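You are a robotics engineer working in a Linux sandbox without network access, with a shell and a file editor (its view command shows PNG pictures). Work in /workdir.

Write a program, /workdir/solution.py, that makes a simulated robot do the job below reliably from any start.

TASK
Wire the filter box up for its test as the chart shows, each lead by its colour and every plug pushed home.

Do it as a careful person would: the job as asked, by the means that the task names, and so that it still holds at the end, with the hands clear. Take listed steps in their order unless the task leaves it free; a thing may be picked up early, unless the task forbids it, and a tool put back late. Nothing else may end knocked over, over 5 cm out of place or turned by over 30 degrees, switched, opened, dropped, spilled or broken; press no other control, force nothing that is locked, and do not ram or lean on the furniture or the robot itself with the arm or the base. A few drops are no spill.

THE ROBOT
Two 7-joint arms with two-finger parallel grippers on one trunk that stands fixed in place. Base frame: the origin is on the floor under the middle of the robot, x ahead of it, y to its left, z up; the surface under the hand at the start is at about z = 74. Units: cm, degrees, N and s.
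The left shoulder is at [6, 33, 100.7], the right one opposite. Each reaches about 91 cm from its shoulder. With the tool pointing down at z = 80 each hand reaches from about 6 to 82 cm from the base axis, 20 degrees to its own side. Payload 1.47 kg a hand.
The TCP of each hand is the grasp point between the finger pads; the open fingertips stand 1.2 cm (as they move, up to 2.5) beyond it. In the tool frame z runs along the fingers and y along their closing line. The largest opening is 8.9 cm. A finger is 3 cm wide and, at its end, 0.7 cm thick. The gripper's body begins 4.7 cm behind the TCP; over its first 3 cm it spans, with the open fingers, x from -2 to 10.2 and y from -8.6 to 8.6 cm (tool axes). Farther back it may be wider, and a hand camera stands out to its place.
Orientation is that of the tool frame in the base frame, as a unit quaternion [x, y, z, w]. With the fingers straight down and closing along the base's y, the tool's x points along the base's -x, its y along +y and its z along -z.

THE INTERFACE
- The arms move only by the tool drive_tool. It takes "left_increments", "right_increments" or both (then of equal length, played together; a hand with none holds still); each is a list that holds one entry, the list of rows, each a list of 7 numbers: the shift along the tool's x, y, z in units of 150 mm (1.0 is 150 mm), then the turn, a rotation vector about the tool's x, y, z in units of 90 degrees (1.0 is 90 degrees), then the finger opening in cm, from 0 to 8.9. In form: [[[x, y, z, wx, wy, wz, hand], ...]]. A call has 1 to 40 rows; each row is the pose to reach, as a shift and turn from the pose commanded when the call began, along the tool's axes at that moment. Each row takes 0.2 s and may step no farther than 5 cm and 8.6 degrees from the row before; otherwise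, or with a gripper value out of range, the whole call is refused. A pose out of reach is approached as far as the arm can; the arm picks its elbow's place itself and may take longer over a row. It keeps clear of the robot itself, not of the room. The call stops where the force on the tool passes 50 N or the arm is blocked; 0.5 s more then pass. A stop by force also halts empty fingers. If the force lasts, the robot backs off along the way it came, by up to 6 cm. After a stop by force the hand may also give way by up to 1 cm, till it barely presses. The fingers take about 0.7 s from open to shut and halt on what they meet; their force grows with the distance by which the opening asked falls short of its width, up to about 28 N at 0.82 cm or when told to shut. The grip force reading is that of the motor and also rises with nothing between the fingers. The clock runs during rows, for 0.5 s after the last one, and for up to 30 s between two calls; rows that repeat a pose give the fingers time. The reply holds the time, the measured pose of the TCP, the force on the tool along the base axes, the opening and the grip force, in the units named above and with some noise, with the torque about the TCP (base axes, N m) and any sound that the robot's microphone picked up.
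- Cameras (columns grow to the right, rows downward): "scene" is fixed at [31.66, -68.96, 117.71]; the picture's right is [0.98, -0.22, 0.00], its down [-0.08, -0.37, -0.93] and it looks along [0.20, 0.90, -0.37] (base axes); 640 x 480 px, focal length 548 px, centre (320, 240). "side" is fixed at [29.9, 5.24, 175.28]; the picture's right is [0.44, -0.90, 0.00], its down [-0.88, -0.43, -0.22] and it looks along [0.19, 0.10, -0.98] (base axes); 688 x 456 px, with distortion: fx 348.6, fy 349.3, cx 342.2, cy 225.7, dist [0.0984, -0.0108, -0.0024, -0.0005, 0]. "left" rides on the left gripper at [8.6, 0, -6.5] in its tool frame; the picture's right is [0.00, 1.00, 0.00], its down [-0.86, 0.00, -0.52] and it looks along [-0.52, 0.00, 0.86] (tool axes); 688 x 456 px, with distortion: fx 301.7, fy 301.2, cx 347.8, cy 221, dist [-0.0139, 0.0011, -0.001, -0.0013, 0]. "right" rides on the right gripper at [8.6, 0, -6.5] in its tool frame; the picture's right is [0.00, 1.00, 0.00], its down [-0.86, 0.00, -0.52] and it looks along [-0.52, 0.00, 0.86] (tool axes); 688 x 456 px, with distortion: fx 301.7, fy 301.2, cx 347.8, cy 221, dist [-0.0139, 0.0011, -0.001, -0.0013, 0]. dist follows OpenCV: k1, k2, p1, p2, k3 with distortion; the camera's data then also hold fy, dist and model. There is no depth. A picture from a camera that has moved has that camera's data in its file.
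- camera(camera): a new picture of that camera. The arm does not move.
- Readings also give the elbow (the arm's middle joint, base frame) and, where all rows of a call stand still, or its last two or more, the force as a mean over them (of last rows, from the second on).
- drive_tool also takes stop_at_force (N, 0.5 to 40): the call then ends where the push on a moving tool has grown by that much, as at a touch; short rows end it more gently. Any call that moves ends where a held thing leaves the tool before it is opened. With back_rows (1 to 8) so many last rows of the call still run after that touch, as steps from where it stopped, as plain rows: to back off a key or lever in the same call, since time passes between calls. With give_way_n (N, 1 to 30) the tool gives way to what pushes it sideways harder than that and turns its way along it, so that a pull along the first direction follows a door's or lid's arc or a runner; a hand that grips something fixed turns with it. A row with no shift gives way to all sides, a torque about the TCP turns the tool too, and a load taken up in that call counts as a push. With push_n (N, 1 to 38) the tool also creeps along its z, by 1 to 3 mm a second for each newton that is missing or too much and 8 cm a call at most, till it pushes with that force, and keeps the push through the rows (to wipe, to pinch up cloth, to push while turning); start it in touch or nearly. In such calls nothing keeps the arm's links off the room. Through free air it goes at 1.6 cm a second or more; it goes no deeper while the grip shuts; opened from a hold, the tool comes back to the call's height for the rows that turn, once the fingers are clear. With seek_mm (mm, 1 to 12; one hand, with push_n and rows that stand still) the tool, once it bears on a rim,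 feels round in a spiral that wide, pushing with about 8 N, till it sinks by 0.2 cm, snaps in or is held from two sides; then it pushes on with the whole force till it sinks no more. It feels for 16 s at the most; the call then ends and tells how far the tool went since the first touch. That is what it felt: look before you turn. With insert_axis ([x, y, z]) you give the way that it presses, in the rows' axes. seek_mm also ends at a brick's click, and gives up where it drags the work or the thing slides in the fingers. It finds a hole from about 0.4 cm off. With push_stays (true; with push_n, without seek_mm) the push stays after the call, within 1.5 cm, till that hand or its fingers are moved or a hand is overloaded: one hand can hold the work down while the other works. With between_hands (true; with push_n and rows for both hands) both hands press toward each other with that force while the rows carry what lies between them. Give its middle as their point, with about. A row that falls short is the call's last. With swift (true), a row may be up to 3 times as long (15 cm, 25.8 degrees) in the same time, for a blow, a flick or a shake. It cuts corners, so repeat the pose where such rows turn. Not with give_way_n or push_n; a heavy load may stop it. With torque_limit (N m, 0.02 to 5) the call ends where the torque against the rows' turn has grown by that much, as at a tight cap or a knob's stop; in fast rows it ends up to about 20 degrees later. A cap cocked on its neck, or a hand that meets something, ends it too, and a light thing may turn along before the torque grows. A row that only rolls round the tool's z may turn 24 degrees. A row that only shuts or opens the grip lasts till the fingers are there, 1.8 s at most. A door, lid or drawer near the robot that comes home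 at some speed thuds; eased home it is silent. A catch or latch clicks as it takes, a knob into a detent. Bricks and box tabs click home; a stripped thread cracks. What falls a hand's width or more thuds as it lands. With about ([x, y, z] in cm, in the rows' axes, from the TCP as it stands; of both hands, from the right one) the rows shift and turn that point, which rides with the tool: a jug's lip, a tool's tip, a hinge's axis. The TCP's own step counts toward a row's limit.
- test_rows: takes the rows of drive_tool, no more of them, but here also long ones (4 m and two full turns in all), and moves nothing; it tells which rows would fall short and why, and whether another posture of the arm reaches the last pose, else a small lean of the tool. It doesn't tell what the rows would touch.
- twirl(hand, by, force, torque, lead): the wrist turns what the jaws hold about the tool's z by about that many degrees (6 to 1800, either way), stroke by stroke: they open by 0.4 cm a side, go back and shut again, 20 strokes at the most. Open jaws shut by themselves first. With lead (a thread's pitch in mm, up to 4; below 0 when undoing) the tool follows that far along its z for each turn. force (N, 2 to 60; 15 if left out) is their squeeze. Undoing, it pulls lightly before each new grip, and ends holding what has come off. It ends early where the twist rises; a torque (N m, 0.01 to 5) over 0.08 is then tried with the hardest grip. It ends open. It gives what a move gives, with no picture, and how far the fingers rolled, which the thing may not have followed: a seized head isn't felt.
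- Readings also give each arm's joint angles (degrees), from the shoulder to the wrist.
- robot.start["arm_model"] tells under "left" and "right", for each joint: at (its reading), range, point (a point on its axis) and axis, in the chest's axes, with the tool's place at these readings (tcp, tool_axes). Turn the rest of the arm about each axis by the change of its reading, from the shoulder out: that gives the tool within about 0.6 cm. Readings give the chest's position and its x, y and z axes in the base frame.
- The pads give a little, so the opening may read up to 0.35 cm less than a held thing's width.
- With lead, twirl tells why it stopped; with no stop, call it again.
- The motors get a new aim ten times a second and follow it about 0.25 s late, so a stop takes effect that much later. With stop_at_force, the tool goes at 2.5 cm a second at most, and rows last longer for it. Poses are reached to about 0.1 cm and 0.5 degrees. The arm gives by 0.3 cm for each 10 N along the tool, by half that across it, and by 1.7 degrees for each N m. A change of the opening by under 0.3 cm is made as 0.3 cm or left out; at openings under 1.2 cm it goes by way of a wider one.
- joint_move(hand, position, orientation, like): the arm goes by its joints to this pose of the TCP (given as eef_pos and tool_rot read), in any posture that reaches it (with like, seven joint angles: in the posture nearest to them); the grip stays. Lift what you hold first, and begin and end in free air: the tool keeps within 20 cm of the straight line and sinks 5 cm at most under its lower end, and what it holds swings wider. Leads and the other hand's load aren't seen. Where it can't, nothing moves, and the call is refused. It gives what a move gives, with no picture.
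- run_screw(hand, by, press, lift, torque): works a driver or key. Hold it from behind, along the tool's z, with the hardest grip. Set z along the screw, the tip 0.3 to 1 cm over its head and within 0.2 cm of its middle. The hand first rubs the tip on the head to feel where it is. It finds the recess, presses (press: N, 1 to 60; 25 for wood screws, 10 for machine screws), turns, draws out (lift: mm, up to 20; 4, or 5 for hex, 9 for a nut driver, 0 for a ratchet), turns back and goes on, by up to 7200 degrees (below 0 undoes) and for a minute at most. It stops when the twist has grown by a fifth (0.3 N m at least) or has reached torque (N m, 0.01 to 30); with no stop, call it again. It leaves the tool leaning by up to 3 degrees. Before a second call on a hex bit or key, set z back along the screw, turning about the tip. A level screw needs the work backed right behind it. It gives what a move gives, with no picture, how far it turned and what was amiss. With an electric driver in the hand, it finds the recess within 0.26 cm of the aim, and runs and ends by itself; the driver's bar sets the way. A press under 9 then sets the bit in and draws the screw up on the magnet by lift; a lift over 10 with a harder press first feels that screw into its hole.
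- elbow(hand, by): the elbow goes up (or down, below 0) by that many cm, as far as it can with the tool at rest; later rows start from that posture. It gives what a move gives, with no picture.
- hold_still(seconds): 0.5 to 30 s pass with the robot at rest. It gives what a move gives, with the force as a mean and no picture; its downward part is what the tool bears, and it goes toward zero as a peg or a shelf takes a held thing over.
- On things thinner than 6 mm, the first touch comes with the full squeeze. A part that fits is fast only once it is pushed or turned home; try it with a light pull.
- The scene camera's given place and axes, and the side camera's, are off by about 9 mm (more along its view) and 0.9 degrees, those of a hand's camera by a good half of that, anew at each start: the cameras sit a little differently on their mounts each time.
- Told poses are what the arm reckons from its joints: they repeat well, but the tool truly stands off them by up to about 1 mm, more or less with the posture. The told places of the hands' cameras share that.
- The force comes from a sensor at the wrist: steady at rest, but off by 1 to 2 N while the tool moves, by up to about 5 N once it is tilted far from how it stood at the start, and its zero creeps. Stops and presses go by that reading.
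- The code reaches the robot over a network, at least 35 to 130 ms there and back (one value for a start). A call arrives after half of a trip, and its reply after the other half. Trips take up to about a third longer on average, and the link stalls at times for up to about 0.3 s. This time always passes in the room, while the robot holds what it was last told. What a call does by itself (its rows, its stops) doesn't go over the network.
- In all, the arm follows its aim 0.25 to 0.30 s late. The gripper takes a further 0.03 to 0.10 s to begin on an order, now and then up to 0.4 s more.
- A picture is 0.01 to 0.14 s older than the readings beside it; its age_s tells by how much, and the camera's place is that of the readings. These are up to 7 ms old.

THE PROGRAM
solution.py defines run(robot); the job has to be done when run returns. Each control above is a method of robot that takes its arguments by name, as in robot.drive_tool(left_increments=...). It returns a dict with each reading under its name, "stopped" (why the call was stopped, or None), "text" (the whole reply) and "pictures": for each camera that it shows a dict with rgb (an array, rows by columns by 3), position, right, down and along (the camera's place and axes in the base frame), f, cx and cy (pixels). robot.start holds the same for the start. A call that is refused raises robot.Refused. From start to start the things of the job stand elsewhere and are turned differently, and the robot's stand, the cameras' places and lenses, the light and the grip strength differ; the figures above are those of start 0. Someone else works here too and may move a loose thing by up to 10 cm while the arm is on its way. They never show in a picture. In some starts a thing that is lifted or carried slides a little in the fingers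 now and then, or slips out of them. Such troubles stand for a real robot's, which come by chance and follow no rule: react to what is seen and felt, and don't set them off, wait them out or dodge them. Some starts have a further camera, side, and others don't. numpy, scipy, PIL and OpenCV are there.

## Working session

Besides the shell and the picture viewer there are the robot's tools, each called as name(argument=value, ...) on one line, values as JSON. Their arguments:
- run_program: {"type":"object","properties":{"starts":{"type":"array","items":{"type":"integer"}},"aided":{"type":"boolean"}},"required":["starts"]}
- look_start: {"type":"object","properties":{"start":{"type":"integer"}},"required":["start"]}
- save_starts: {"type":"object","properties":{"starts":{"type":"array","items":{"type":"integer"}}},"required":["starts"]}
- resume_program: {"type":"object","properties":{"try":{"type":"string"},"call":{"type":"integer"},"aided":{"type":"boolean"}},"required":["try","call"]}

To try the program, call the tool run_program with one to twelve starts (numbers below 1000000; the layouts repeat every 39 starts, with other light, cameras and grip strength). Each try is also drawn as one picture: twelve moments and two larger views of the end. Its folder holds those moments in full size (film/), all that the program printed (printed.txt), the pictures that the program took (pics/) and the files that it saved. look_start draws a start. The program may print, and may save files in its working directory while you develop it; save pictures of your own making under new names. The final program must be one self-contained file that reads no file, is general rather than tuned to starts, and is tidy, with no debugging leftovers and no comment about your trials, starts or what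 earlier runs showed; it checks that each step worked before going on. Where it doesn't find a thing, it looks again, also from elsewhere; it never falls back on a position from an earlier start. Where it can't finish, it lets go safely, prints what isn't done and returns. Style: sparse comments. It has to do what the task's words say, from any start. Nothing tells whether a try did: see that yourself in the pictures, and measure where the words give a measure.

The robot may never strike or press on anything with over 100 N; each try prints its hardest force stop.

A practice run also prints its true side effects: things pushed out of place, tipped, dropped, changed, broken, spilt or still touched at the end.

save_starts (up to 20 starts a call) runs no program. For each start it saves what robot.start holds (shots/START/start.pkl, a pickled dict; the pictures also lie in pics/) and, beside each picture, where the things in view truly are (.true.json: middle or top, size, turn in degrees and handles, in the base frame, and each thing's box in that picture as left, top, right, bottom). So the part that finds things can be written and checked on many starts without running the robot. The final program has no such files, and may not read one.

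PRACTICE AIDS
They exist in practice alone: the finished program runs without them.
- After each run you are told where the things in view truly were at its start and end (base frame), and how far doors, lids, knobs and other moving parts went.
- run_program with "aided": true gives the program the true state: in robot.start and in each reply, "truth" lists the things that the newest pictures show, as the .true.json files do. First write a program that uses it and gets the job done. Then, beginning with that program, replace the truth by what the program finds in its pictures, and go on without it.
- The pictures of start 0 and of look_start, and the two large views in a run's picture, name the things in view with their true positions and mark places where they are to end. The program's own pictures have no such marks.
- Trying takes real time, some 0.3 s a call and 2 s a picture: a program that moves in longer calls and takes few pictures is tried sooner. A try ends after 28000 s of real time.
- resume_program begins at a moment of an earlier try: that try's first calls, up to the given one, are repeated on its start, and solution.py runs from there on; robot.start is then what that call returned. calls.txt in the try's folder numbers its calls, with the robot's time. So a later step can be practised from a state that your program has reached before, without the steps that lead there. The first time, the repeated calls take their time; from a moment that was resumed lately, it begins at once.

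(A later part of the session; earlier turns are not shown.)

```bash
cd /workdir; cat runs/017_start11/notes.txt | cut -c1-220 | head -200
```

```text
[1|0] found scope [ 56.6 -15.   78.2] 1
[1|0] found filter [56.3  2.2 78.2] 1
[1|0] found generator [ 57.  -32.9  78.2] 1
[1|0] found supply [56.1 14.  78.2] 0
[4|0] travel left [43.  3. 96.] as is 8.2 best 0.1 [ -15.     -6.5    54.88  124.57   -1.41   51.51 -139.12]
[36|12] cal 71 [0.36 0.81 1.38] {'left': array([-0.46,  0.29,  0.18, -0.27, -0.02, -0.38]), 'right': array([ 0.46, -0.17, -0.96, -0.28,  0.33,  0.61])} 74.02420407653582 [156.46 149.65 136.5 ] [161.99 155.99 139.61]
[36|12] box scope [ 56.93 -14.07  78.22] 0.1 err [-0.02 -0.07] 0.1
[36|12] box filter [56.92  3.9  78.22] 0.1 err [-0.08 -0.1 ] 0.1
[36|12] box generator [ 57.   -32.47  78.22] 0.5 err [0.05 0.03] 0.5
[36|12] box supply [56.93 16.47 78.22] 0.5 err [-0.07 -0.03] 0.5
[36|12] travel left [42. 29. 96.] as is 1.7 best 1.1 [   3.96  -24.15    3.06  142.74   -0.24   56.59 -163.06]
[44|13] chart {('generator', 'SYNC'): 'blue', ('generator', 'OUT'): 'green', ('scope', 'TRIG'): 'blue', ('scope', 'CH A'): 'yellow', ('filter', 'IN'): 'green', ('filter', 'OUT'): 'yellow', ('filter', '9V'): 'red', ('supp
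[47|14] loose y(47,8,-18) y(46,1,-13) g(42,-13,33) g(46,-19,31) b(51,-31,8)
[49|15] loose y(47,8,-18) y(46,1,-13) g(42,-13,33) g(46,-19,32) b(52,-38,9) b(51,-31,8)
[49|15] travel left [36.  6. 96.] as is 0.9 best 0.1 [ -49.39   -5.97   83.3   117.25   15.92   79.32 -152.06]
[53|16] loose r(49,12,0) r(50,19,-4) y(46,1,-13) y(47,8,-17) g(42,-13,32) g(46,-19,32) b(52,-38,9) b(51,-31,8)
[56|17] loose r(50,19,-3) r(49,12,0) y(46,1,-13) y(47,8,-16) g(42,-13,33) g(46,-19,32) b(52,-38,9) b(51,-31,8)
[56|17] cross [28.8 13.4] yellow 0.99 91 red 0.00 101
[56|17] cross [33.  12.2] red 1.00 80 yellow 0.00 69
[56|17] crossed ('filter', '9V') ('filter', 'OUT') True
[56|17] rank [(('generator', 'OUT'), 0.0, 1.36), (('generator', 'SYNC'), 0.0, 1.39), (('filter', '9V'), 0.0, 1.47)]
[56|17] hands [(108.5, 'left'), (0.0, 'right')]
[56|17] == ('generator', 'OUT') green [ 45.8 -18.9  74.7] 33 right ('generator', 'OUT')
[62|18] loose r(50,19,-3) r(49,12,0) y(46,1,-13) y(47,8,-16) g(46,-19,33) g(42,-13,33) b(52,-38,9) b(51,-31,8)
[62|18] hover [ 45.75 -18.81  74.72] y33 p0.0 m0.91 err [0.06 0.   0.02] 0 tilt 90
[62|18] grip c0.0 turn 0 open 2.8 behind 1.9 clean 1 firm 1
[67|18] down [-0.01 -0.03 -0.  ] [-0.4  0.1  0.3]
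[69|19] shut w1.40 [-1.83  0.    2.96] [ 45.72 -18.84  74.61] y33 p-1.9 m0.85 err [ 0.02 -0.   -0.09] 0 tilt 90
[77|19] carry True [ 0.   0.2 -0.4] 1.4
[77|20] held [-0.02 -0.07 -0.06] [ 51.93 -28.6   78.32] y0 p0.2 m0.87 err [0.03 0.   0.02] 0 tilt 92
[77|20] hole -0.04 -0.04 score 0.91
[82|20] mouth True 0.33 [-1.07 -0.07 -0.  ] [-2.2 -1.3 -1.1]
[86|20] push 1.55 [ 0.15 -0.01 -0.04] [-1.2 -0.5 -0.1] heard: snap
[90|21] sock ('generator', 'OUT') True m0.90 gap 0.06 aside -0.14
[90|21] loose r(50,19,-3) r(49,12,0) y(46,1,-13) y(47,8,-16) g(42,-12,50) b(51,-31,8) b(52,-38,8)
[90|21] rank [(('generator', 'SYNC'), 0.0, 1.38), (('filter', '9V'), 0.0, 1.49), (('filter', 'IN'), 0.0, 1.5)]
[90|21] hands [(inf, 'left'), (0.0, 'right')]
[90|21] == ('generator', 'SYNC') blue [ 52.1 -37.6  74.7] 9 right ('generator', 'SYNC')
[90|21] travel right [ 50. -38.  85.] as is 1.0 best 0.0 [  71.02  -48.15  -67.45  134.32  -50.98   60.72 -158.97]
[94|22] loose r(50,19,-3) r(49,12,0) y(46,1,-13) y(47,8,-16) g(42,-12,50) b(52,-38,9) b(51,-31,8)
[94|22] hover [ 52.23 -37.66  74.72] y9 p0.0 m0.92 err [ 0.14 -0.09  0.02] 0 tilt 90
[94|22] grip c0.0 turn 0 open 2.8 behind 1.9 clean 1 firm 1
[99|22] down [-0.04 -0.01 -0.05] [-0.2  0.2  0.2]
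[100|23] shut w1.40 [-1.84 -0.    2.91] [ 52.2  -37.68  74.63] y9 p-1.4 m0.87 err [ 0.11  0.01 -0.07] 0 tilt 90
[106|23] carry True [-0.1  0.2 -0.3] 1.4
[106|24] held [-0.01 -0.03 -0.03] [ 52.21 -35.63  78.22] y0 p-0.1 m0.84 err [ 0.11 -0.03 -0.08] 0 tilt 91
[106|24] hole -0.22 0.10 score 0.93
[110|24] mouth True 0.35 [-1.05 -0.04 -0.08] [-1.8 -1.4 -0.7]
[114|24] push 1.5 [ 0.1  -0.04 -0.04] [-2.1 -1.3  0.7] heard: snap
[119|25] sock ('generator', 'SYNC') True m0.88 gap 0.10 aside -0.11
[119|25] loose r(50,19,-3) r(49,12,0) y(46,1,-13) y(47,8,-16) g(42,-12,54) b(51,-31,5)
[119|25] rank [(('filter', '9V'), 0.0, 1.55), (('scope', 'TRIG'), 0.67, 1.55), (('filter', 'IN'), 0.0, 1.58)]
[119|25] hands [(0.7, 'left')]
[119|25] == ('filter', '9V') red [48.9 12.3 74.7] 0 left ('filter', '9V')
[119|25] travel left [46. 12. 85.] as is 17.6 best 0.4 [  -0.55  -12.95   29.42  134.39   -1.38   43.81 -149.82]
[122|26] loose r(49,12,0) r(50,19,-3) y(46,8,-18) y(46,1,-13) g(42,-12,54) b(51,-31,5)
[122|26] hover [48.71 12.16 74.72] y0 p0.0 m0.93 err [-0.19 -0.12  0.02] 0 tilt 90
[122|26] grip c0.0 turn 0 open 2.8 behind 1.9 clean 1 firm 1
[127|26] down [ 0.06 -0.06  0.01] [ 0.   0.  -0.1]
[129|27] shut w1.40 [-1.83 -0.17  2.96] [48.77 11.95 74.64] y0 p-1.6 m0.84 err [-0.13 -0.15 -0.06] 0 tilt 89
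[135|27] carry True [-0.4  0.  -0.5] 1.4
[135|28] held [-0.    0.09 -0.01] [51.95  8.78 78.26] y0 p-0.6 m0.83 err [-0.06 -0.14 -0.04] -1 tilt 91
[135|28] hole -0.14 0.07 score 0.87
[140|28] mouth True 0.31 [-0.69 -0.03 -0.04] [-4.   1.   0.3]
[143|28] push 1.11 [ 0.11 -0.   -0.02] [-1.4  0.9  0. ] heard: snap
[149|29] sock ('filter', '9V') True m0.91 gap -0.08 aside -0.11
[149|29] loose r(50,19,-3) y(47,8,-15) y(46,1,-14) g(42,-12,54) b(51,-31,5)
[149|29] rank [(('filter', 'OUT'), 0.88, 1.43), (('filter', 'IN'), 0.0, 1.59), (('scope', 'TRIG'), 0.67, 1.7)]
[149|29] hands [(0.4, 'left')]
[149|29] == ('filter', 'OUT') yellow [47.   7.7 74.7] -15 left ('filter', 'OUT')
[153|30] loose r(50,19,-3) y(47,8,-16) y(46,1,-14) g(42,-12,54) b(51,-31,5)
[153|30] hover [46.88  7.56 74.72] y-16 p0.0 m0.94 err [-0.26 -0.07  0.02] 0 tilt 90
[157|31] travel left [48. 16. 93.] as is 2.3 best 2.3 [  37.38   -1.92  -15.37  120.21   -0.58   61.65 -172.7 ]
[159|32] travel left [45.  8. 85.] as is 2.3 best 0.4 [  14.49  -11.55   19.23  134.4    -1.95   42.25 -159.84]
[163|32] solid [47.    7.54 74.54] y-16 p-4.2 m0.94 err [-0.14 -0.05 -0.16] 0 tilt 90
[163|32] grip c2.9 turn 0 open 3.5 behind 1.9 clean 0 firm 0
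[168|32] down [-0.03  0.04 -0.  ] [ 0.  -0.1  0. ]
[174|32] drag [ 6.1 -5.1  0. ] 0.2 0 [-1.1  2.4 -0.1]
[178|32] NOT YET ('filter', 'OUT')
[181|32] TRUTH lead red lead [ 5.7 -6.3  0.5]
[181|33] sock ('filter', '9V') True m0.86 gap -0.05 aside -0.03
[181|33] loose r(53,22,63) y(46,1,-6) y(52,3,-27) g(42,-12,54) b(51,-31,5)
[181|33] rank [(('filter', 'OUT'), 0.07, 0.78), (('scope', 'TRIG'), 0.67, 0.9), (('filter', 'IN'), 0.0, 0.96)]
[181|33] hands [(1.5, 'left'), (0.8, 'right')]
[181|33] == ('filter', 'OUT') yellow [51.8  2.9 74.7] -27 right ('filter', 'OUT')
[181|33] travel left [42. 32. 96.] as is 1.7 best 1.8 [  -3.6   -24.78    4.91  143.22    1.32   56.59 -169.72]
[185|33] travel right [50.  4. 85.] as is 0.9 best 0.1 [ 41.64  16.44   4.36  99.12 -17.82  61.2  -98.83]
[190|34] loose r(53,22,63) y(52,3,-28) y(47,1,-5) g(42,-12,54) b(51,-31,5)
[190|34] hover [51.88  2.82 74.72] y-28 p0.0 m0.92 err [0.12 0.07 0.02] 0 tilt 90
[190|34] travel left [42. 32. 96.] as is 1.7 best 1.6 [-51.28 -36.9   46.33 141.72  29.08  63.35 167.09]
[197|35] solid [51.9   2.83 74.57] y-28 p-3.3 m0.93 err [ 0.13  0.08 -0.13] 0 tilt 90
[197|35] grip c1.4 turn 0 open 2.8 behind 3.3 clean 1 firm 0
[201|35] down [0.11 0.05 0.05] [-0.3  0.  -0.1]
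[205|35] drag [-2.3  1.9  0. ] 0.2 0 [-0.3 -0.1 -0.3]
[207|36] regrip 3.2 0.0 [49.56  4.81 74.72] y-28 p0.0 m0.89 err [0.1  0.04 0.02] 0 tilt 89
[210|37] shut w1.40 [-1.74 -0.02  2.99] [49.52  4.84 74.65] y-28 p-2.7 m0.78 err [ 0.05  0.05 -0.05] 0 tilt 89
[216|37] carry True [-0.3 -0.1  0. ] 1.4
[216|38] held [ 0.01 -0.02  0.03] [52.02  3.91 78.16] y0 p-0.5 m0.83 err [ 0.02  0.01 -0.04] 0 tilt 91
[216|38] hole -0.03 0.08 score 0.97
[220|38] mouth True 0.39 [-1.01 -0.04 -0.13] [-1.3 -0.7 -0.7]
[224|38] push 1.53 [ 0.13 -0.01 -0.09] [-1.9 -0.8 -0.5] heard: snap
[229|39] sock ('filter', 'OUT') True m0.88 gap -0.00 aside -0.11
[229|39] loose r(53,21,50) y(49,-0,-8) g(42,-12,53) b(51,-31,5)
[229|39] rank [(('scope', 'CH A'), 0.0, 0.56), (('supply', '9V'), 0.0, 0.6), (('scope', 'TRIG'), 0.66, 0.81)]
[229|39] hands [(1.2, 'left'), (0.0, 'right')]
[229|39] == ('scope', 'CH A') yellow [48.7 -0.3 74.7] -9 right ('scope', 'CH A')
[232|40] loose r(53,21,50) y(49,-0,-8) g(42,-12,53) b(51,-31,5)
[232|40] hover [48.6  -0.34 74.72] y-8 p0.0 m0.92 err [ 0.02 -0.05  0.02] 0 tilt 90
[237|41] solid [48.67 -0.32 74.57] y-8 p-3.5 m0.90 err [ 0.09 -0.02 -0.13] 0 tilt 90
[237|41] grip c3.2 turn 0 open 4.5 behind 2.7 clean 0 firm 0
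[242|41] down [-0.03  0.01 -0.01] [-0.4  0.1 -0.2]
[248|41] drag [ 1.4 -7.9  0. ] 0.2 0 [0.3 1.7 0. ]
[251|41] NOT YET ('scope', 'CH A')
[254|41] TRUTH lead red lead [ 1.3 -7.4  0.3]
[254|42] loose r(50,12,56) y(50,-8,-22) g(42,-12,53) b(51,-31,3)
[254|42] rank [(('supply', '9V'), 0.01, 0.61), (('filter', 'IN'), 0.0, 0.66), (('scope', 'CH A'), 0.0, 0.75)]
[254|42] hands [(0.8, 'left')]
[254|42] == ('supply', '9V') red [49.7 11.9 74.7] 56 left ('supply', '9V')
[257|42] travel left [48. 10. 85.] as is 1.6 best 0.5 [ 18.74   3.07  16.78 115.48 -17.86  63.18 -80.01]
[261|43] loose r(49,12,57) y(50,-8,-22) g(42,-12,53) b(51,-31,3)
[261|43] hover [49.46 11.87 74.72] y57 p0.0 m0.93 err [-0.06  0.06  0.02] 0 tilt 90
[261|43] grip c0.0 turn 0 open 2.8 behind 1.9 clean 1 firm 1
[266|43] down [-0.01 -0.03 -0.04] [-0.4  0.4  0.1]
[267|44] shut w1.40 [-1.85  0.02  2.88] [49.4  11.83 74.69] y57 p-1.0 m0.83 err [-0.12  0.09 -0.01] 0 tilt 90
[276|44] carry True [-0.6 -0.2 -0.1] 1.4
[276|45] held [-0.02 -0.12 -0.07] [51.91 16.27 78.31] y0 p0.5 m0.81 err [-0.19 -0.15  0.01] 0 tilt 91
[276|45] hole -0.18 -0.04 score 0.88
[281|45] mouth False -0.02 [-1.02 -0.09  0.01] [-0.5 -0.2  0.5]
[285|45]   > l the left tool went since the first touch: [0.82, -0.06, 0.2] / stopped in row 3 (left hand): it sank and bears again, or is held from two sides; the commanded pose is now the measured one
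[285|45] seek 1.05 [ 0.05 -0.12  0.21] [-0.9 -0.5  0.2] heard: snap
[291|46] sock ('filter', 'OUT') True m0.83 gap 0.09 aside 0.00
[291|46] sock ('supply', '9V') True m0.87 gap -0.20 aside -0.12
[291|46] loose y(50,-9,-28) g(42,-12,55) b(51,-31,3)
[291|46] rank [(('filter', 'IN'), 0.0, 0.7), (('scope', 'CH A'), 0.0, 0.79), (('scope', 'TRIG'), 0.68, 0.86)]
[291|46] hands [(1.6, 'left'), (9.3, 'right')]
[291|46] == ('filter', 'IN') green [ 41.6 -12.2  74.7] 55 left ('filter', 'IN')
[291|46] travel right [ 42. -48.  96.] as is 1.7 best 0.1 [  50.56  -45.03  -61.62  134.83  -41.98   70.26 -159.15]
[302|47] loose y(50,-9,-28) g(42,-12,53) b(51,-31,3)
[302|47] hover [ 41.62 -12.29  74.72] y53 p0.0 m0.93 err [-0.02  0.09  0.02] 0 tilt 90
[302|47] travel right [ 42. -56.  96.] as is 1.2 best 0.5 [ 101.49   15.65 -137.22  130.99   15.29   56.99  145.64]
[320|49] solid [ 41.6  -12.27  74.59] y54 p-2.0 m0.91 err [-0.01  0.12 -0.11] 0 tilt 90
[320|49] grip c0.0 turn 0 open 2.8 behind 1.9 clean 1 firm 1
[325|49] down [0.03 0.07 0.05] [-0.5  0.3 -0.3]
[327|50] shut w1.40 [-1.81 -0.    3.02] [ 41.61 -12.28  74.63] y54 p-0.6 m0.90 err [-0.02  0.11 -0.07] 0 tilt 90
[339|50] carry True [-0.6  0.3 -0.4] 1.4
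[339|51] held [-0.   -0.08 -0.  ] [52.12 -0.83 78.21] y0 p-0.4 m0.86 err [-0.08 -0.13 -0.09] 0 tilt 91
[339|51] hole -0.25 -0.04 score 0.97
[344|51] mouth False 0.2 [-1.2  -0.05 -0.12] [-0.1  0.1 -2.2]
[347|51]   > l the left tool went since the first touch: [1.13, -0.11, 0.14] / stopped in row 3 (left hand): it sank and bears again, or is held from two sides; the commanded pose is now the measured one
[347|51] seek 1.55 [ 0.15 -0.17  0.02] [-0.8  0.4 -1.5] heard: snap
[353|52] sock ('filter', 'IN') True m0.86 gap -0.11 aside -0.13
[353|52] sock ('supply', '9V') True m0.89 gap -0.30 aside -0.33
[353|52] loose y(50,-8,-26) b(51,-30,4)
[353|52] rank [(('scope', 'TRIG'), 0.56, 0.71), (('scope', 'CH A'), 0.05, 0.78)]
[353|52] hands [(inf, 'left'), (1.5, 'right')]
[353|52] == ('scope', 'TRIG') blue [ 51.  -30.4  74.7] 5 right ('scope', 'TRIG')
[355|52] travel right [ 49. -31.  85.] as is 2.0 best 1.2 [ 109.29   45.58 -116.86  137.13   51.88   61.12  139.76]
[359|53] loose y(50,-8,-26) b(51,-31,3)
[359|53] hover [ 51.14 -30.66  74.72] y3 p0.0 m0.92 err [ 0.14 -0.06  0.02] 0 tilt 90
[364|55] travel right [ 48. -31.  85.] as is 1.5 best 1.7 [ 112.48   41.92 -118.45  137.84   48.67   58.02  141.56]
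[367|55] solid [ 51.1  -30.6   74.62] y4 p-1.9 m0.87 err [ 0.1   0.01 -0.08] 0 tilt 90
[367|55] grip c0.0 turn 0 open 2.8 behind 1.9 clean 1 firm 1
[372|55] down [ 0.02 -0.08  0.01] [-0.1  0.1  0.2]
[373|56] shut w1.40 [-1.84 -0.02  2.93] [ 51.09 -30.7   74.65] y4 p-2.2 m0.88 err [ 0.09 -0.01 -0.05] 0 tilt 90
[382|56] carry True [-0.1  0.1 -0.4] 1.4
[382|57] held [0.   0.   0.01] [ 51.99 -19.69  78.2 ] y0 p0.2 m0.88 err [ 0.09  0.01 -0.  ] 0 tilt 92
[382|57] hole -0.03 0.10 score 0.93
[386|57] mouth True 0.36 [-1.04 -0.03 -0.11] [-2.  -1.  -1.9]
[390|57] push 1.69 [ 0.29 -0.08 -0.11] [-2.1 -0.7 -0.1] heard: snap
[395|58] sock ('generator', 'SYNC') True m0.88 gap 0.06 aside -0.17
[395|58] sock ('scope', 'TRIG') True m0.90 gap 0.12 aside -0.04
[395|58] sock ('filter', 'IN') True m0.87 gap -0.13 aside -0.19
[395|58] sock ('filter', 'OUT') True m0.90 gap -0.10 aside -0.17
[395|58] loose y(50,-9,-27)
[395|58] rank [(('scope', 'CH A'), 0.04, 0.23)]
[395|58] hands [(1.2, 'left'), (0.5, 'right')]
[395|58] == ('scope', 'CH A') yellow [50.4 -8.6 74.7] -27 right ('scope', 'CH A')
[395|58] travel left [42. 27. 96.] as is 2.0 best 0.7 [   1.02  -23.5     9.2   141.97    2.36   56.57 -161.59]
[398|58] travel right [48. -7. 85.] as is 112.2 best 0.5 [  -8.85    0.35   45.34  120.22  -16.97   53.96 -107.04]
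[406|59] loose y(50,-9,-27)
[406|59] hover [50.4  -8.58 74.72] y-27 p0.0 m0.92 err [0.05 0.01 0.02] 0 tilt 90
[406|59] grip c0.2 turn 0 open 2.4 behind 1.9 clean 1 firm 1
[412|59] down [-0.01  0.05 -0.07] [-0.2 -0.1 -0.7]
[413|60] shut w1.40 [-1.79 -0.02  3.1 ] [50.41 -8.57 74.68] y-27 p-1.5 m0.72 err [ 0.05 -0.   -0.02] 0 tilt 90
[418|60] carry True [-0.1  0.2 -0.2] 1.4
[418|61] held [0.02 0.03 0.08] [52.14 -8.47 78.21] y0 p0.5 m0.81 err [0.04 0.03 0.01] 0 tilt 92
[418|61] hole -0.40 0.05 score 0.96
[422|61] mouth True 0.38 [-1.02 -0.03 -0.1 ] [-2.9 -2.2 -1.6]
[426|61] push 1.7 [ 0.3  -0.01 -0.11] [-1.2 -0.1 -1.1] heard: snap
[431|62] sock ('generator', 'OUT') True m0.89 gap -0.06 aside -0.23
[431|62] sock ('scope', 'CH A') True m0.89 gap 0.13 aside -0.07
[431|62] sock ('filter', 'OUT') True m0.87 gap -0.06 aside -0.18
[431|62] sock ('filter', '9V') True m0.88 gap 0.21 aside 0.04
[431|62] sock ('supply', '9V') True m0.89 gap -0.27 aside -0.22
[431|62] loose 
[431|62] travel right [ 40. -26.  96.] as is 1.4 best 0.1 [  31.67  -27.13  -17.98  143.31  -10.26   60.15 -159.74]
[434|63] sock ('generator', 'OUT') True m0.87 gap -0.02 aside -0.15
[434|63] sock ('scope', 'CH A') True m0.91 gap 0.04 aside -0.03
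[434|63] sock ('filter', 'IN') True m0.88 gap -0.12 aside -0.21
[434|63] loose 
```

```bash
cd /workdir; sed -n 250,345p src/g_job.py; tail -n 22 runs/017_start11/notes.txt | cut -c1-250; ls runs/017_start11 runs/017_start11/film
```

```text
    # ---- choosing

    def study_leads(self):
        """Where leads cross, the upper end goes first, which undoes a twist; linked ends go before the free ones."""
        filter_y = self.boxes['filter'].front[1]
        views = [self.take_stock(hand, self.overlook(filter_y + aside, back, tilt))
                 for hand, aside in ((self.right, -28), (self.left, 2)) for back, tilt in ((21, -18), (17, 3))]
        if not self.all_found():
            self.survey(thorough=True)
        keys = dict(self.pairs())
        for upper, lower, linked in crossed_ends([view for view in views if view], self.loose, self.bench):
            note('crossed', keys[upper], keys[lower], linked)  #D
            self.precedence[keys[upper], keys[lower]] = 4.0 if linked else 0.4
            for plug in self.loose[upper.colour] + self.loose[lower.colour]:
                if linked and plug not in (upper, lower):
                    self.precedence[keys[lower], keys[plug]] += 1.0

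    def pairs(self):
        """Each loose plug with its socket, such that a lead's ends do not cross."""
        pairs = []
        for colour, plugs in self.loose.items():
            keys = sorted(self.open_sockets(colour), key=lambda key: self.socket(key)[1])
            if len(plugs) == 1 and keys:
                keys = [min(keys, key=lambda key: abs(self.socket(key)[1] - plugs[0].middle[1]))]
            pairs += zip(sorted(plugs, key=lambda plug: plug.at(-6)[1]), keys)
        return pairs

    def ranked(self):
        """The pairs, best first: in the order that leaves the fewest cables lying over plugs yet to be taken."""
        pairs = self.pairs()
        covers = {}
        for colour in HUES:
            own = [k for k, (plug, _) in enumerate(pairs) if plug.colour == colour]
            fixed = [self.home(key) for key in self.seated if self.chart[key] == colour]
            for count in range(len(own) + 1):
                for done in itertools.combinations(own, count):
                    ends = fixed + [self.home(pairs[k][1]) if k in done else pairs[k][0] for k in own]
                    risk = np.zeros(len(pairs))
                    if len(ends) == 2 and (fixed or done):
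                        curve = cable_curve(*ends)
                        gaps = np.array([np.linalg.norm(curve - plug.middle[:2], axis=1).min() for plug, _ in pairs])
                        risk = np.exp(-(gaps / 3.2) ** 2) * [plug.colour != colour for plug, _ in pairs]
                    covers[colour, done] = risk
        best = {frozenset(range(len(pairs))): 0.0}

        def step_cost(done, k):
            early = sum(self.precedence[key, pairs[k][1]] for j, (_, key) in enumerate(pairs) if j not in done)
            return early + sum(covers[colour, tuple(j for j in sorted(done) if pairs[j][0].colour == colour)][k]
                               for colour in HUES)

        def rest(done):
            if done not in best:
                best[done] = min(step_cost(done, k) + rest(done | {k}) for k in range(len(pairs)) if k not in done)
            return best[done]

        def total(k):
            plug, key = pairs[k]
            nearness = abs(plug.middle[1] - self.active.pose.position[1]) / 300
            return step_cost(frozenset(), k) + rest(frozenset([k])) + nearness + 0.15 * self.failures[key] ** 3

        note('rank', [(pairs[k][1], round(step_cost(frozenset(), k), 2), round(total(k), 2)) for k in sorted(range(len(pairs)), key=total)][:3])  #D
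        return [pairs[k] for k in sorted(range(len(pairs)), key=total)]

    def clear_of_boxes(self, pose):
        points = np.r_[block(*pose, (-2, 4, 10.2), (-6.3, 0, 6.3), (-7.7, -4.7)),
                       block(*pose, (-3.8, 3.8), (-5, 0, 5), (-14, -11, -8)),
                       block(*pose, (-1.5, 1.5), (-2.6, 2.6), (-1, FINGER_REACH))]
        return min(box.distance(points).min() for box in self.boxes.values()) > 0.6

    def seat_pose(self, key, gap=0.0):
        home = self.home(key)
        return tip_pose(home.at(-GRIP_BEHIND_FACE - gap), tool_axes(home.yaw))

    def route(self, grip, key=None):
        """The main poses for taking a plug and, given a socket, for leaving it there."""
        poses = [shifted(grip.pose, 8 * UP), grip.pose, shifted(grip.pose, 6 * UP)]
        if key:
            poses += [shifted(self.seat_pose(key, STAND_OFF), 2.5 * UP), self.seat_pose(key, -2),
                      shifted(self.seat_pose(key, 3), 6 * UP), self.overlook(self.socket(key)[1])]
        return poses

    def choose_hand(self, route):
        options = []
        for hand in self.hands.values():
            across = max(-hand.side * pose.position[1] for pose in route)
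            if hand is self.left or across < self.wall - 15 - HANDS_APART:
                options.append((hand.cost(route) + max(across, 0) / 10 + 0.3 * (hand is not self.active), hand.name))
        note('hands', [(round(c, 1), h) for c, h in options])  #D
        return self.hands[min(options)[1]] if min(options)[0] < 7 else None

    def surroundings(self, plug, views):
        others = [other for plugs in self.loose.values() for other in plugs if other is not plug]
        return Surroundings(plug, others + [self.home(key) for key in self.seated], views, self.bench,
                            {self.chart[key] for key in self.seated}, self.boxes['filter'])

    def best_grips(self, around):
[406|59] grip c0.2 turn 0 open 2.4 behind 1.9 clean 1 firm 1
[412|59] down [-0.01  0.05 -0.07] [-0.2 -0.1 -0.7]
[413|60] shut w1.40 [-1.79 -0.02  3.1 ] [50.41 -8.57 74.68] y-27 p-1.5 m0.72 err [ 0.05 -0.   -0.02] 0 tilt 90
[418|60] carry True [-0.1  0.2 -0.2] 1.4
[418|61] held [0.02 0.03 0.08] [52.14 -8.47 78.21] y0 p0.5 m0.81 err [0.04 0.03 0.01] 0 tilt 92
[418|61] hole -0.40 0.05 score 0.96
[422|61] mouth True 0.38 [-1.02 -0.03 -0.1 ] [-2.9 -2.2 -1.6]
[426|61] push 1.7 [ 0.3  -0.01 -0.11] [-1.2 -0.1 -1.1] heard: snap
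[431|62] sock ('generator', 'OUT') True m0.89 gap -0.06 aside -0.23
[431|62] sock ('scope', 'CH A') True m0.89 gap 0.13 aside -0.07
[431|62] sock ('filter', 'OUT') True m0.87 gap -0.06 aside -0.18
[431|62] sock ('filter', '9V') True m0.88 gap 0.21 aside 0.04
[431|62] sock ('supply', '9V') True m0.89 gap -0.27 aside -0.22
[431|62] loose 
[431|62] travel right [ 40. -26.  96.] as is 1.4 best 0.1 [  31.67  -27.13  -17.98  143.31  -10.26   60.15 -159.74]
[434|63] sock ('generator', 'OUT') True m0.87 gap -0.02 aside -0.15
[434|63] sock ('scope', 'CH A') True m0.91 gap 0.04 aside -0.03
[434|63] sock ('filter', 'IN') True m0.88 gap -0.12 aside -0.21
[434|63] loose 
[437|64] sock ('scope', 'CH A') True m0.89 gap 0.13 aside -0.06
[437|64] sock ('filter', '9V') True m0.87 gap 0.29 aside -0.02
[437|64] loose 
runs/017_start11:
calls.txt
film
film.png
log.pkl
map32.png
map35.png
map41.png
notes.txt
pics
printed.txt
solution.py

runs/017_start11/film:
00_0s.png
01_23s.png
02_40s.png
03_68s.png
04_99s.png
05_128s.png
06_152s.png
07_191s.png
08_242s.png
09_303s.png
10_356s.png
11_439s.png
```

```bash
cd /workdir; cat src/a_head.py src/e_arm.py src/f_grip.py
```

```text
"""Wire the filter box for its test, as the chart on the bench shows. Units: cm, degrees, N."""
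import itertools
from collections import Counter, namedtuple

import cv2
import numpy as np
from scipy.ndimage import gaussian_filter1d
from scipy.optimize import least_squares
from scipy.sparse import csr_matrix
from scipy.sparse.csgraph import dijkstra
from scipy.spatial.transform import Rotation

# Sockets are given by their offset to the left of the panel's middle; shades are of panel, ring and hole.
Kind = namedtuple('Kind', 'width height sockets shades')
KINDS = {
    'supply': Kind(8, 8.5, {'9V': 0.0}, (0.55, 0.38, 0.12)),
    'filter': Kind(15, 7.5, {'9V': 4.8, 'OUT': 0.0, 'IN': -4.8}, (0.08, 0.42, 0.12)),
    'scope': Kind(19, 13.5, {'CH A': 5.6, 'CH B': 0.0, 'TRIG': -5.6}, (0.45, 0.38, 0.10)),
    'generator': Kind(16, 9.5, {'OUT': 4.0, 'SYNC': -3.0}, (0.18, 0.42, 0.10)),
}
HUES = {'red': 3, 'yellow': 48, 'green': 133, 'blue': 222}
BENCH_GUESS = 74.0
BOX_DEPTH = 12.0
SOCKET_HEIGHT = 4.2
RING_RADIUS = 0.85
PLUG_HALF = 0.7
UP = np.array([0.0, 0.0, 1.0])


def heading(yaw):
    return np.array([np.cos(np.radians(yaw)), np.sin(np.radians(yaw)), 0.0])


def frame(yaw, pitch=0.0, roll=0.0):
    """Axes with x along the heading, raised by pitch."""
    return Rotation.from_euler('ZYX', [yaw, -pitch, roll], degrees=True).as_matrix()


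def wrap(angle):
    return (angle + 180.0) % 360.0 - 180.0


def pin_length(colour):
    return 1.0 if colour == 'red' else 1.4


# ---------------------------------------------------------------- arms

Pose = namedtuple('Pose', 'position axes')
FINGER_REACH = 2.45
TILT = 15.0
TRAVEL_HEIGHT = 22.0


class Trouble(Exception):
    pass


def tool_axes(yaw, tilt=TILT, roll=0.0):
    """Fingers down and closing across the heading, their tips swung forward by tilt."""
    return frame(yaw, tilt, roll) * [-1, 1, -1]


def tip_pose(tip, axes):
    return Pose(tip - FINGER_REACH * axes[:, 2], axes)


def shifted(pose, by):
    return Pose(pose.position + by, pose.axes)


def raised(pose, z):
    return shifted(pose, max(z - pose.position[2], 0) * UP)


def between(poses, step, turn):
    """The poses after the first, joined by short straight steps."""
    steps = []
    for a, b in zip(poses, poses[1:]):
        twist = Rotation.from_matrix(a.axes.T @ b.axes).as_rotvec()
        count = int(max(np.linalg.norm(b.position - a.position) / step, np.degrees(np.linalg.norm(twist)) / turn)) + 1
        for share in np.arange(1, count + 1) / count:
            steps.append(Pose(a.position + share * (b.position - a.position),
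                              a.axes @ Rotation.from_rotvec(share * twist).as_matrix()))
    return steps


class Arm:
    """Predicts, for many postures at once, how an arm follows a path with the least joint motion."""

    def __init__(self, model, chest, chest_axes, side):
        self.zero, self.limits = np.array(model['at']), np.array(model['range']).T
        self.axis = np.array(model['axis']) @ chest_axes
        self.axis /= np.linalg.norm(self.axis, axis=1, keepdims=True)
        self.point = np.array(model['point']) @ chest_axes + chest
        self.tool = Pose(np.array(model['tcp']) @ chest_axes + chest, (np.array(model['tool_axes']) @ chest_axes).T)
        self.side = side
        self.elbow_room = np.inf

    def forward(self, joints):
        turn, shift = np.tile(np.eye(3), (len(joints), 1, 1)), np.zeros((len(joints), 3))
        axes, points = [], []
        for axis, point, angle in zip(self.axis, self.point, np.radians(joints - self.zero).T):
            axes.append(turn @ axis)
            points.append(turn @ point + shift)
            turn = turn @ Rotation.from_rotvec(angle[:, None] * axis).as_matrix()
            shift = points[-1] - turn @ point
        return turn @ self.tool.position + shift, turn @ self.tool.axes, np.stack(axes, 1), np.stack(points, 1)

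    def approach(self, joints, pose, rounds, limited=True):
        for k in range(rounds + 1):
            position, turn, axes, points = self.forward(joints)
            miss = np.c_[(pose.position - position) / 100,
                         Rotation.from_matrix(pose.axes @ turn.transpose(0, 2, 1)).as_rotvec()]
            if k == rounds:
                return joints, np.linalg.norm(miss * [100, 100, 100, 20, 20, 20], axis=1), points[:, 3]
            slopes = np.concatenate([np.cross(axes, position[:, None] - points) / 100, axes], 2)
            for _ in range(2):
                change = np.degrees(slopes @ np.linalg.solve(slopes.transpose(0, 2, 1) @ slopes + 1e-5 * np.eye(6),
                                                             miss[..., None]))[..., 0]
                if limited:
                    slopes = slopes * (np.clip(joints + change, *self.limits) == joints + change)[..., None]
            joints = joints + change * np.minimum(1, 25 / (np.abs(change).max(1, keepdims=True) + 1e-9))
            if limited:
                joints = np.clip(joints, *self.limits)

    def strain(self, joints, elbow):
        """Zero for an easy posture; grows near joint limits and with the elbow low, far in or near the wall."""
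        margin = np.minimum(joints - self.limits[0], self.limits[1] - joints).min(1)
        out = self.side * elbow[:, 1]
        return (np.maximum(15 - margin, 0) / 7 + np.maximum(out - self.elbow_room, 0) * 2
                + np.maximum(out - self.elbow_room + 5, 0) / 8 + np.maximum(14 - out, 0) / 3 + np.maximum(self.point[0, 2] + 18 - elbow[:, 2], 0) / 4)

    def path_cost(self, joints, poses):
        cost = np.zeros(len(joints))
        for pose in between(poses, 5.0, 12.0):
            joints, miss, elbow = self.approach(joints, pose, 3)
            cost = np.maximum(cost, self.strain(joints, elbow) + 100 * (miss > 0.3))
        return cost

    def clear_steps(self, joints, poses, slack):
        """How many of the poses the arm can surely pass with its elbow no more than slack beyond its room."""
        joints = start = joints[None]
        limit = max(self.elbow_room + slack, self.side * self.forward(joints)[3][0, 3, 1])
        for count, pose in enumerate(poses if limit < np.inf else ()):
            joints, _, elbow = self.approach(joints, pose, 2)
            doubt = max(np.abs(joints - start).max() / 3 - 3, 0) if count else 0
            if self.side * elbow[0, 1] + doubt > limit:
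                return count
        return len(poses)

    def postures(self, joints, pose):
        seeds = joints + np.arange(-150, 151, 10)[:, None] * np.array([1, 0, -0.8, 0, 0, 0, 0])
        found, miss, _ = self.approach(seeds, pose, 18, limited=False)
        found[:, ::2] = wrap(found[:, ::2])
        usable = (miss < 0.1) & np.all(np.clip(found, *self.limits) == found, 1) & (np.abs(found[:, 4]) < 100)
        return found[usable & (np.abs(found[:, 0]) < 115)]

    def best_posture(self, joints, poses):
        """The cost of a path from its best first posture, and that posture."""
        options = self.postures(joints, poses[0])
        if not len(options):
            return np.inf, None
        costs = self.path_cost(options, poses[:1] + poses) + np.abs(options - joints).max(1) / 600
        for share in (0.25, 0.5, 0.75):
            elbow = self.forward(joints + share * (options - joints))[3][:, 3]
            room = max(self.elbow_room, self.side * self.forward(joints[None])[3][0, 3, 1])
            costs += np.maximum(self.side * elbow[:, 1] - room, 0)
        return costs.min(), options[costs.argmin()]


class Hand:
    def __init__(self, robot, name, readings):
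        self.robot, self.name, self.readings = robot, name, readings
        self.side = 1 if name == 'left' else -1
        self.arm = Arm(robot.start['arm_model'][name], np.array(readings['chest position']),
                       np.array(readings['chest axes']), self.side)
        self.opening = min(self.width, 8.9)
        self.mount, self.white = np.zeros(6), None
        self.high = BENCH_GUESS + TRAVEL_HEIGHT
        self.heard = ''

    @property
    def pose(self):
        return Pose(np.array(self.readings[self.name + '_eef_pos'], float),
                    Rotation.from_quat(self.readings[self.name + '_tool_rot']).as_matrix())

    @property
    def joints(self):
        return np.array(self.readings[self.name + '_joint angles'], float)

    @property
    def force(self):
        return np.array(self.readings[self.name + '_ft_force'], float)

    @property
    def width(self):
        return float(self.readings[self.name + '_grip_width'])

    def fingers(self):
        inner = self.width / 2 - 0.1
        return [block(*self.pose, (-1.6, 1.6), (side * inner, side * (inner + thick)), heights)
                for side in (-1, 1) for thick, heights in ((1.5, (-1.4, 2.55)), (2.6, (-2.6, -1.2)), (4.0, (-4.5, -2.6)))]

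    def look(self):
        return View(self.robot.camera(camera=self.name)['pictures'][self.name], self.mount, self.white, self.fingers())

    def take(self, reply):
        self.readings.update(reply)
        self.heard += ' '.join(line for line in reply['text'].splitlines() if line.startswith('heard'))
        trace(self, reply)  #D
        return reply['stopped']

    def rows(self, poses):
        now = self.pose
        return [[*((pose.position - now.position) @ now.axes / 15).tolist(),
                 *(Rotation.from_matrix(now.axes.T @ pose.axes).as_rotvec(degrees=True) / 90).tolist(),
                 self.opening] for pose in poses]

    def drive(self, rows, **options):
        return self.take(self.robot.drive_tool(**{self.name + '_increments': [rows]}, **options))

    def stay(self, count, opening=None, **options):
        self.opening = self.opening if opening is None else opening
        return self.drive([[0.0] * 6 + [self.opening]] * count, **options)

    def move(self, *poses, step=4.0, opening=None, **options):
        """Go through the poses in straight lines; tells whether the last was reached."""
        self.opening = self.opening if opening is None else opening
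        steps = between([self.pose, *poses], step, 7.0)
        while steps:
            count = self.arm.clear_steps(self.joints, steps[:38], 1.5)
            if not count:
                note('swing', self.readings[self.name + '_elbow'], self.arm.elbow_room, self.joints)  #D
                self.take(self.robot.elbow(hand=self.name, by=25))
                count = self.arm.clear_steps(self.joints, steps[:38], 3.0)
                note('swung', self.readings[self.name + '_elbow'], count, len(steps))  #D
            if not count or self.drive(self.rows(steps[:count]), **options) or not self.near(steps[count - 1], 0.6):
                return False
            steps = steps[count:]
        return True

    def near(self, pose, within):
        now = self.pose
        return (np.linalg.norm(now.position - pose.position) < within
                and Rotation.from_matrix(now.axes.T @ pose.axes).magnitude() < within / 10)

    def cost(self, poses):
        return self.arm.best_posture(self.joints, [raised(poses[0], self.high), *poses])[0]

    def travel(self, pose, then=(), opening=None, direct=False):
        """Go to a pose, over the top unless direct, in a posture that also suits the poses to follow."""
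        lift, over = raised(self.pose, self.high), raised(pose, self.high)
        route = [pose] if direct else [lift, over, pose]
        as_it_is = self.arm.path_cost(self.joints[None], [self.pose, *route, *then])[0]
        if as_it_is > 0.8:
            cost, posture = self.arm.best_posture(self.joints, [over, pose, *then])
            note('travel', self.name, pose.position.round(), 'as is %.1f best %.1f' % (as_it_is, cost), posture)  #D
            if cost < as_it_is - 0.3:
                if not self.near(lift, 0.5):
                    self.move(lift, opening=opening)
                if self.pose.position[2] < self.high - 6:
                    return False
                try:
                    self.take(self.robot.joint_move(
                        hand=self.name, position=over.position.tolist(), like=posture.tolist(),
                        orientation=Rotation.from_matrix(over.axes).as_quat().tolist()))
                    route = [over, pose]
                except self.robot.Refused:
                    note('joint_move refused')  #D
                    if as_it_is > 4:
                        return False
            elif as_it_is > 6:
                return False
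        return self.move(*route, opening=opening)


# ---------------------------------------------------------------- choosing a grip

# behind: from the plug's face back to the fingertips' middle. A clean grip has nothing else between the
# fingers; a firm one is also placed so that the plug can be pushed home with it.
Grip = namedtuple('Grip', 'cost pose yaw opening behind clean firm')
GRIP_BEHIND_FACE = 1.9
OPEN = 2.8
RAISED = 1.55


def patch(length, width):
    return grid(np.zeros(3), heading(0), heading(90), length, width, 0.35).reshape(-1, 3)


def closeness(distance, margin):
    return np.clip(1 - distance / margin, 0, 1) ** 2


class Surroundings:
    """What lies round a loose plug, as maps of the distance to it, seen down the slant of the fingers."""
    SIZE, STEP = 26.0, 0.125

    def __init__(self, plug, others, views, bench, hanging, blue_box):
        self.plug, self.bench = plug, bench
        self.centre, self.axes = np.r_[plug.middle[:2], bench], frame(plug.yaw)
        self.slant = UP - np.tan(np.radians(TILT)) * self.axes[:, 0]
        floor = grid(self.centre, self.axes[:, 1], self.axes[:, 0], self.SIZE, self.SIZE, self.STEP)
        maps = {name: np.zeros(floor.shape[:2], np.uint8) for name in ('own', 'plugs', 'cord', 'leads', 'raised')}
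        for name, thing in [('own', plug)] + [('plugs', other) for other in others]:
            for part in (BODY, BOOT, STUB, PIN):
                points = thing.part(part)
                points = points - (points[:, 2:] - bench) * UP - (thing.middle[2] - bench - PLUG_HALF) * (self.slant - UP)
                cv2.fillConvexPoly(maps[name], cv2.convexHull(np.round(8 * self.cells(points)).astype(np.int32)), 1, shift=3)
        lying = [plug] + [other for other in others if other.middle[2] < bench + 2]
        leads = [view.leads(lying, blue_box) for view in views]
        for height in np.arange(0.25, 6.0, 0.27) if views else ():
            points = floor + height * self.slant
            hull = np.fmin.reduce([view.sample(image, points, np.nan) for view, image in zip(views, leads)])
            for colour, layer in zip(HUES, np.moveaxis(hull > 0.4, -1, 0)):
                own = colour == plug.colour
                if height < 2.0 or colour in hanging:
                    maps['cord' if own else 'leads'] |= layer & (height < 1.0 or not own)
                    maps['raised'] |= layer & (height > RAISED + 0.6 * own)
        self.maps = {name: self.STEP * cv2.distanceTransform(1 - image, cv2.DIST_L2, 5).clip(0, 1e3)
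                     for name, image in maps.items()}

    def cells(self, points):
        return ((points - self.centre) @ self.axes)[..., 1::-1] / self.STEP + round(self.SIZE / 2 / self.STEP)

    def gap(self, name, points):
        """The least distance from each row of points to a kind of thing."""
        cells = self.cells(points).astype(np.float32)
        return cv2.remap(self.maps[name], cells[..., 0], cells[..., 1], cv2.INTER_LINEAR,
                         borderMode=cv2.BORDER_REPLICATE).min(1)

    @staticmethod
    def fingertips(tips, yaw, opening):
        side = (opening / 2 + 0.35) * heading(90)
        return tips[:, None] + np.r_[patch(2.8, 0.7) + side, patch(2.8, 0.7) - side] @ frame(yaw).T

    def grips(self, missed):
        """Ways to take the plug, best first; missed are the grips that have failed."""
        behinds, asides = (a.ravel() for a in np.meshgrid(
            [-0.5, 0.0, 0.5, 1.0, 1.4, GRIP_BEHIND_FACE, 2.3, 2.7, 3.3, 3.8, 4.8, 5.5, 6.3], [-0.8, -0.4, -0.2, 0, 0.2, 0.4, 0.8]))
        thin = behinds > 4.2
        grips = []
        for turn, opening in itertools.product((0, -12, 12, -25, 25, -40, 40), (1.5, 2.0, 2.4, OPEN, 3.5, 4.5)):
            yaw = self.plug.yaw + turn
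            tips = self.centre + (1.5 - behinds[:, None]) * self.axes[:, 0] + asides[:, None] * heading(yaw + 90)
            fingers = self.fingertips(tips, yaw, opening)
            jaws = tips[:, None] + patch(2.8, opening) @ frame(yaw).T
            own, plugs, raised = (self.gap(name, fingers) for name in ('own', 'plugs', 'raised'))
            under = closeness(np.minimum(self.gap('leads', fingers), self.gap('cord', fingers)), 0.3)
            pinched, trapped, beside = (self.gap(name, jaws) < 0.1 for name in ('plugs', 'raised', 'leads'))
            covered = self.gap('raised', (self.centre + patch(3.5, 1.4) @ self.axes.T + 1.5 * self.axes[:, 0])[None]) < 0.1
            clean = ~(pinched | trapped)
            firm = (behinds > 1.7) & (behinds < 2.8) & clean & ~covered & (raised > 0.1)
            costs = (4 * closeness(own, 0.45) + 3 * closeness(plugs, 0.45) + 4 * (plugs < 0.03) + 3 * closeness(raised, 0.45)
                     + 2.5 * pinched + 1.5 * trapped + under * np.where(thin, 2, 0.3) + beside * np.where(thin, 2, 0.1)
                     + 1.2 * ~firm + 0.4 * thin + 0.15 * np.abs(behinds - GRIP_BEHIND_FACE) + 0.3 * np.abs(asides)
                     + abs(turn) / 60 + 0.1 * abs(opening - OPEN))
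            for old in missed:
                before = self.fingertips((old.pose.position + FINGER_REACH * old.pose.axes[:, 2])[None], old.yaw, old.opening)
                costs += 2 * np.exp(-np.mean(np.sum((fingers - before)[..., :2] ** 2, -1), 1) / 0.6)
            heights = np.where(thin, 0.52, np.where(beside | (under > 0), 0.87, 0.62))
            heights = np.maximum(heights, self.plug.middle[2] - self.bench - 0.3)
            for k in np.flatnonzero((own > 0.1) & (np.abs(asides) < opening / 2 - 0.5)):
                pose = tip_pose(tips[k] + heights[k] * UP, tool_axes(yaw))
                grips.append(Grip(costs[k], pose, yaw, opening, behinds[k], clean[k], firm[k]))
        return sorted(grips, key=lambda grip: grip.cost)

    def shifts(self, grip, towards):
        """Shifts along the bench that would leave the plug in the open, best first."""
        shifts = np.array([length * heading(way) for length in (3, 4.5, 6, 8) for way in range(0, 360, 20)])
        tip = (grip.pose.position + FINGER_REACH * grip.pose.axes[:, 2]) * [1, 1, 0] + self.bench * UP
        zone = (self.centre + shifts)[:, None] + patch(5.5, 3.5) @ self.axes.T
        costs = 0.03 * np.linalg.norm(shifts, axis=1) + 0.04 * np.linalg.norm((self.centre + shifts - towards)[:, :2], axis=1)
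        for name, weight in (('plugs', 2.0), ('raised', 2.5), ('leads', 0.7)):
            costs += weight * closeness(self.gap(name, zone), 2.5)
        for share in np.linspace(0.2, 1, 5):
            fingers = self.fingertips(tip + share * shifts, grip.yaw, 2 * PLUG_HALF)
            body = (self.centre + share * shifts)[:, None] + patch(3.0, 1.4) @ self.axes.T
            costs += 0.8 * closeness(self.gap('raised', fingers), 0.6)
            costs += 0.3 * closeness(np.minimum(self.gap('plugs', fingers), self.gap('plugs', body)), 0.4)
        return shifts[np.argsort(costs)]

    def open_above(self):
        return self.gap('raised', (self.centre + patch(6.0, 2.4) @ self.axes.T)[None])[0] > 0.3
```

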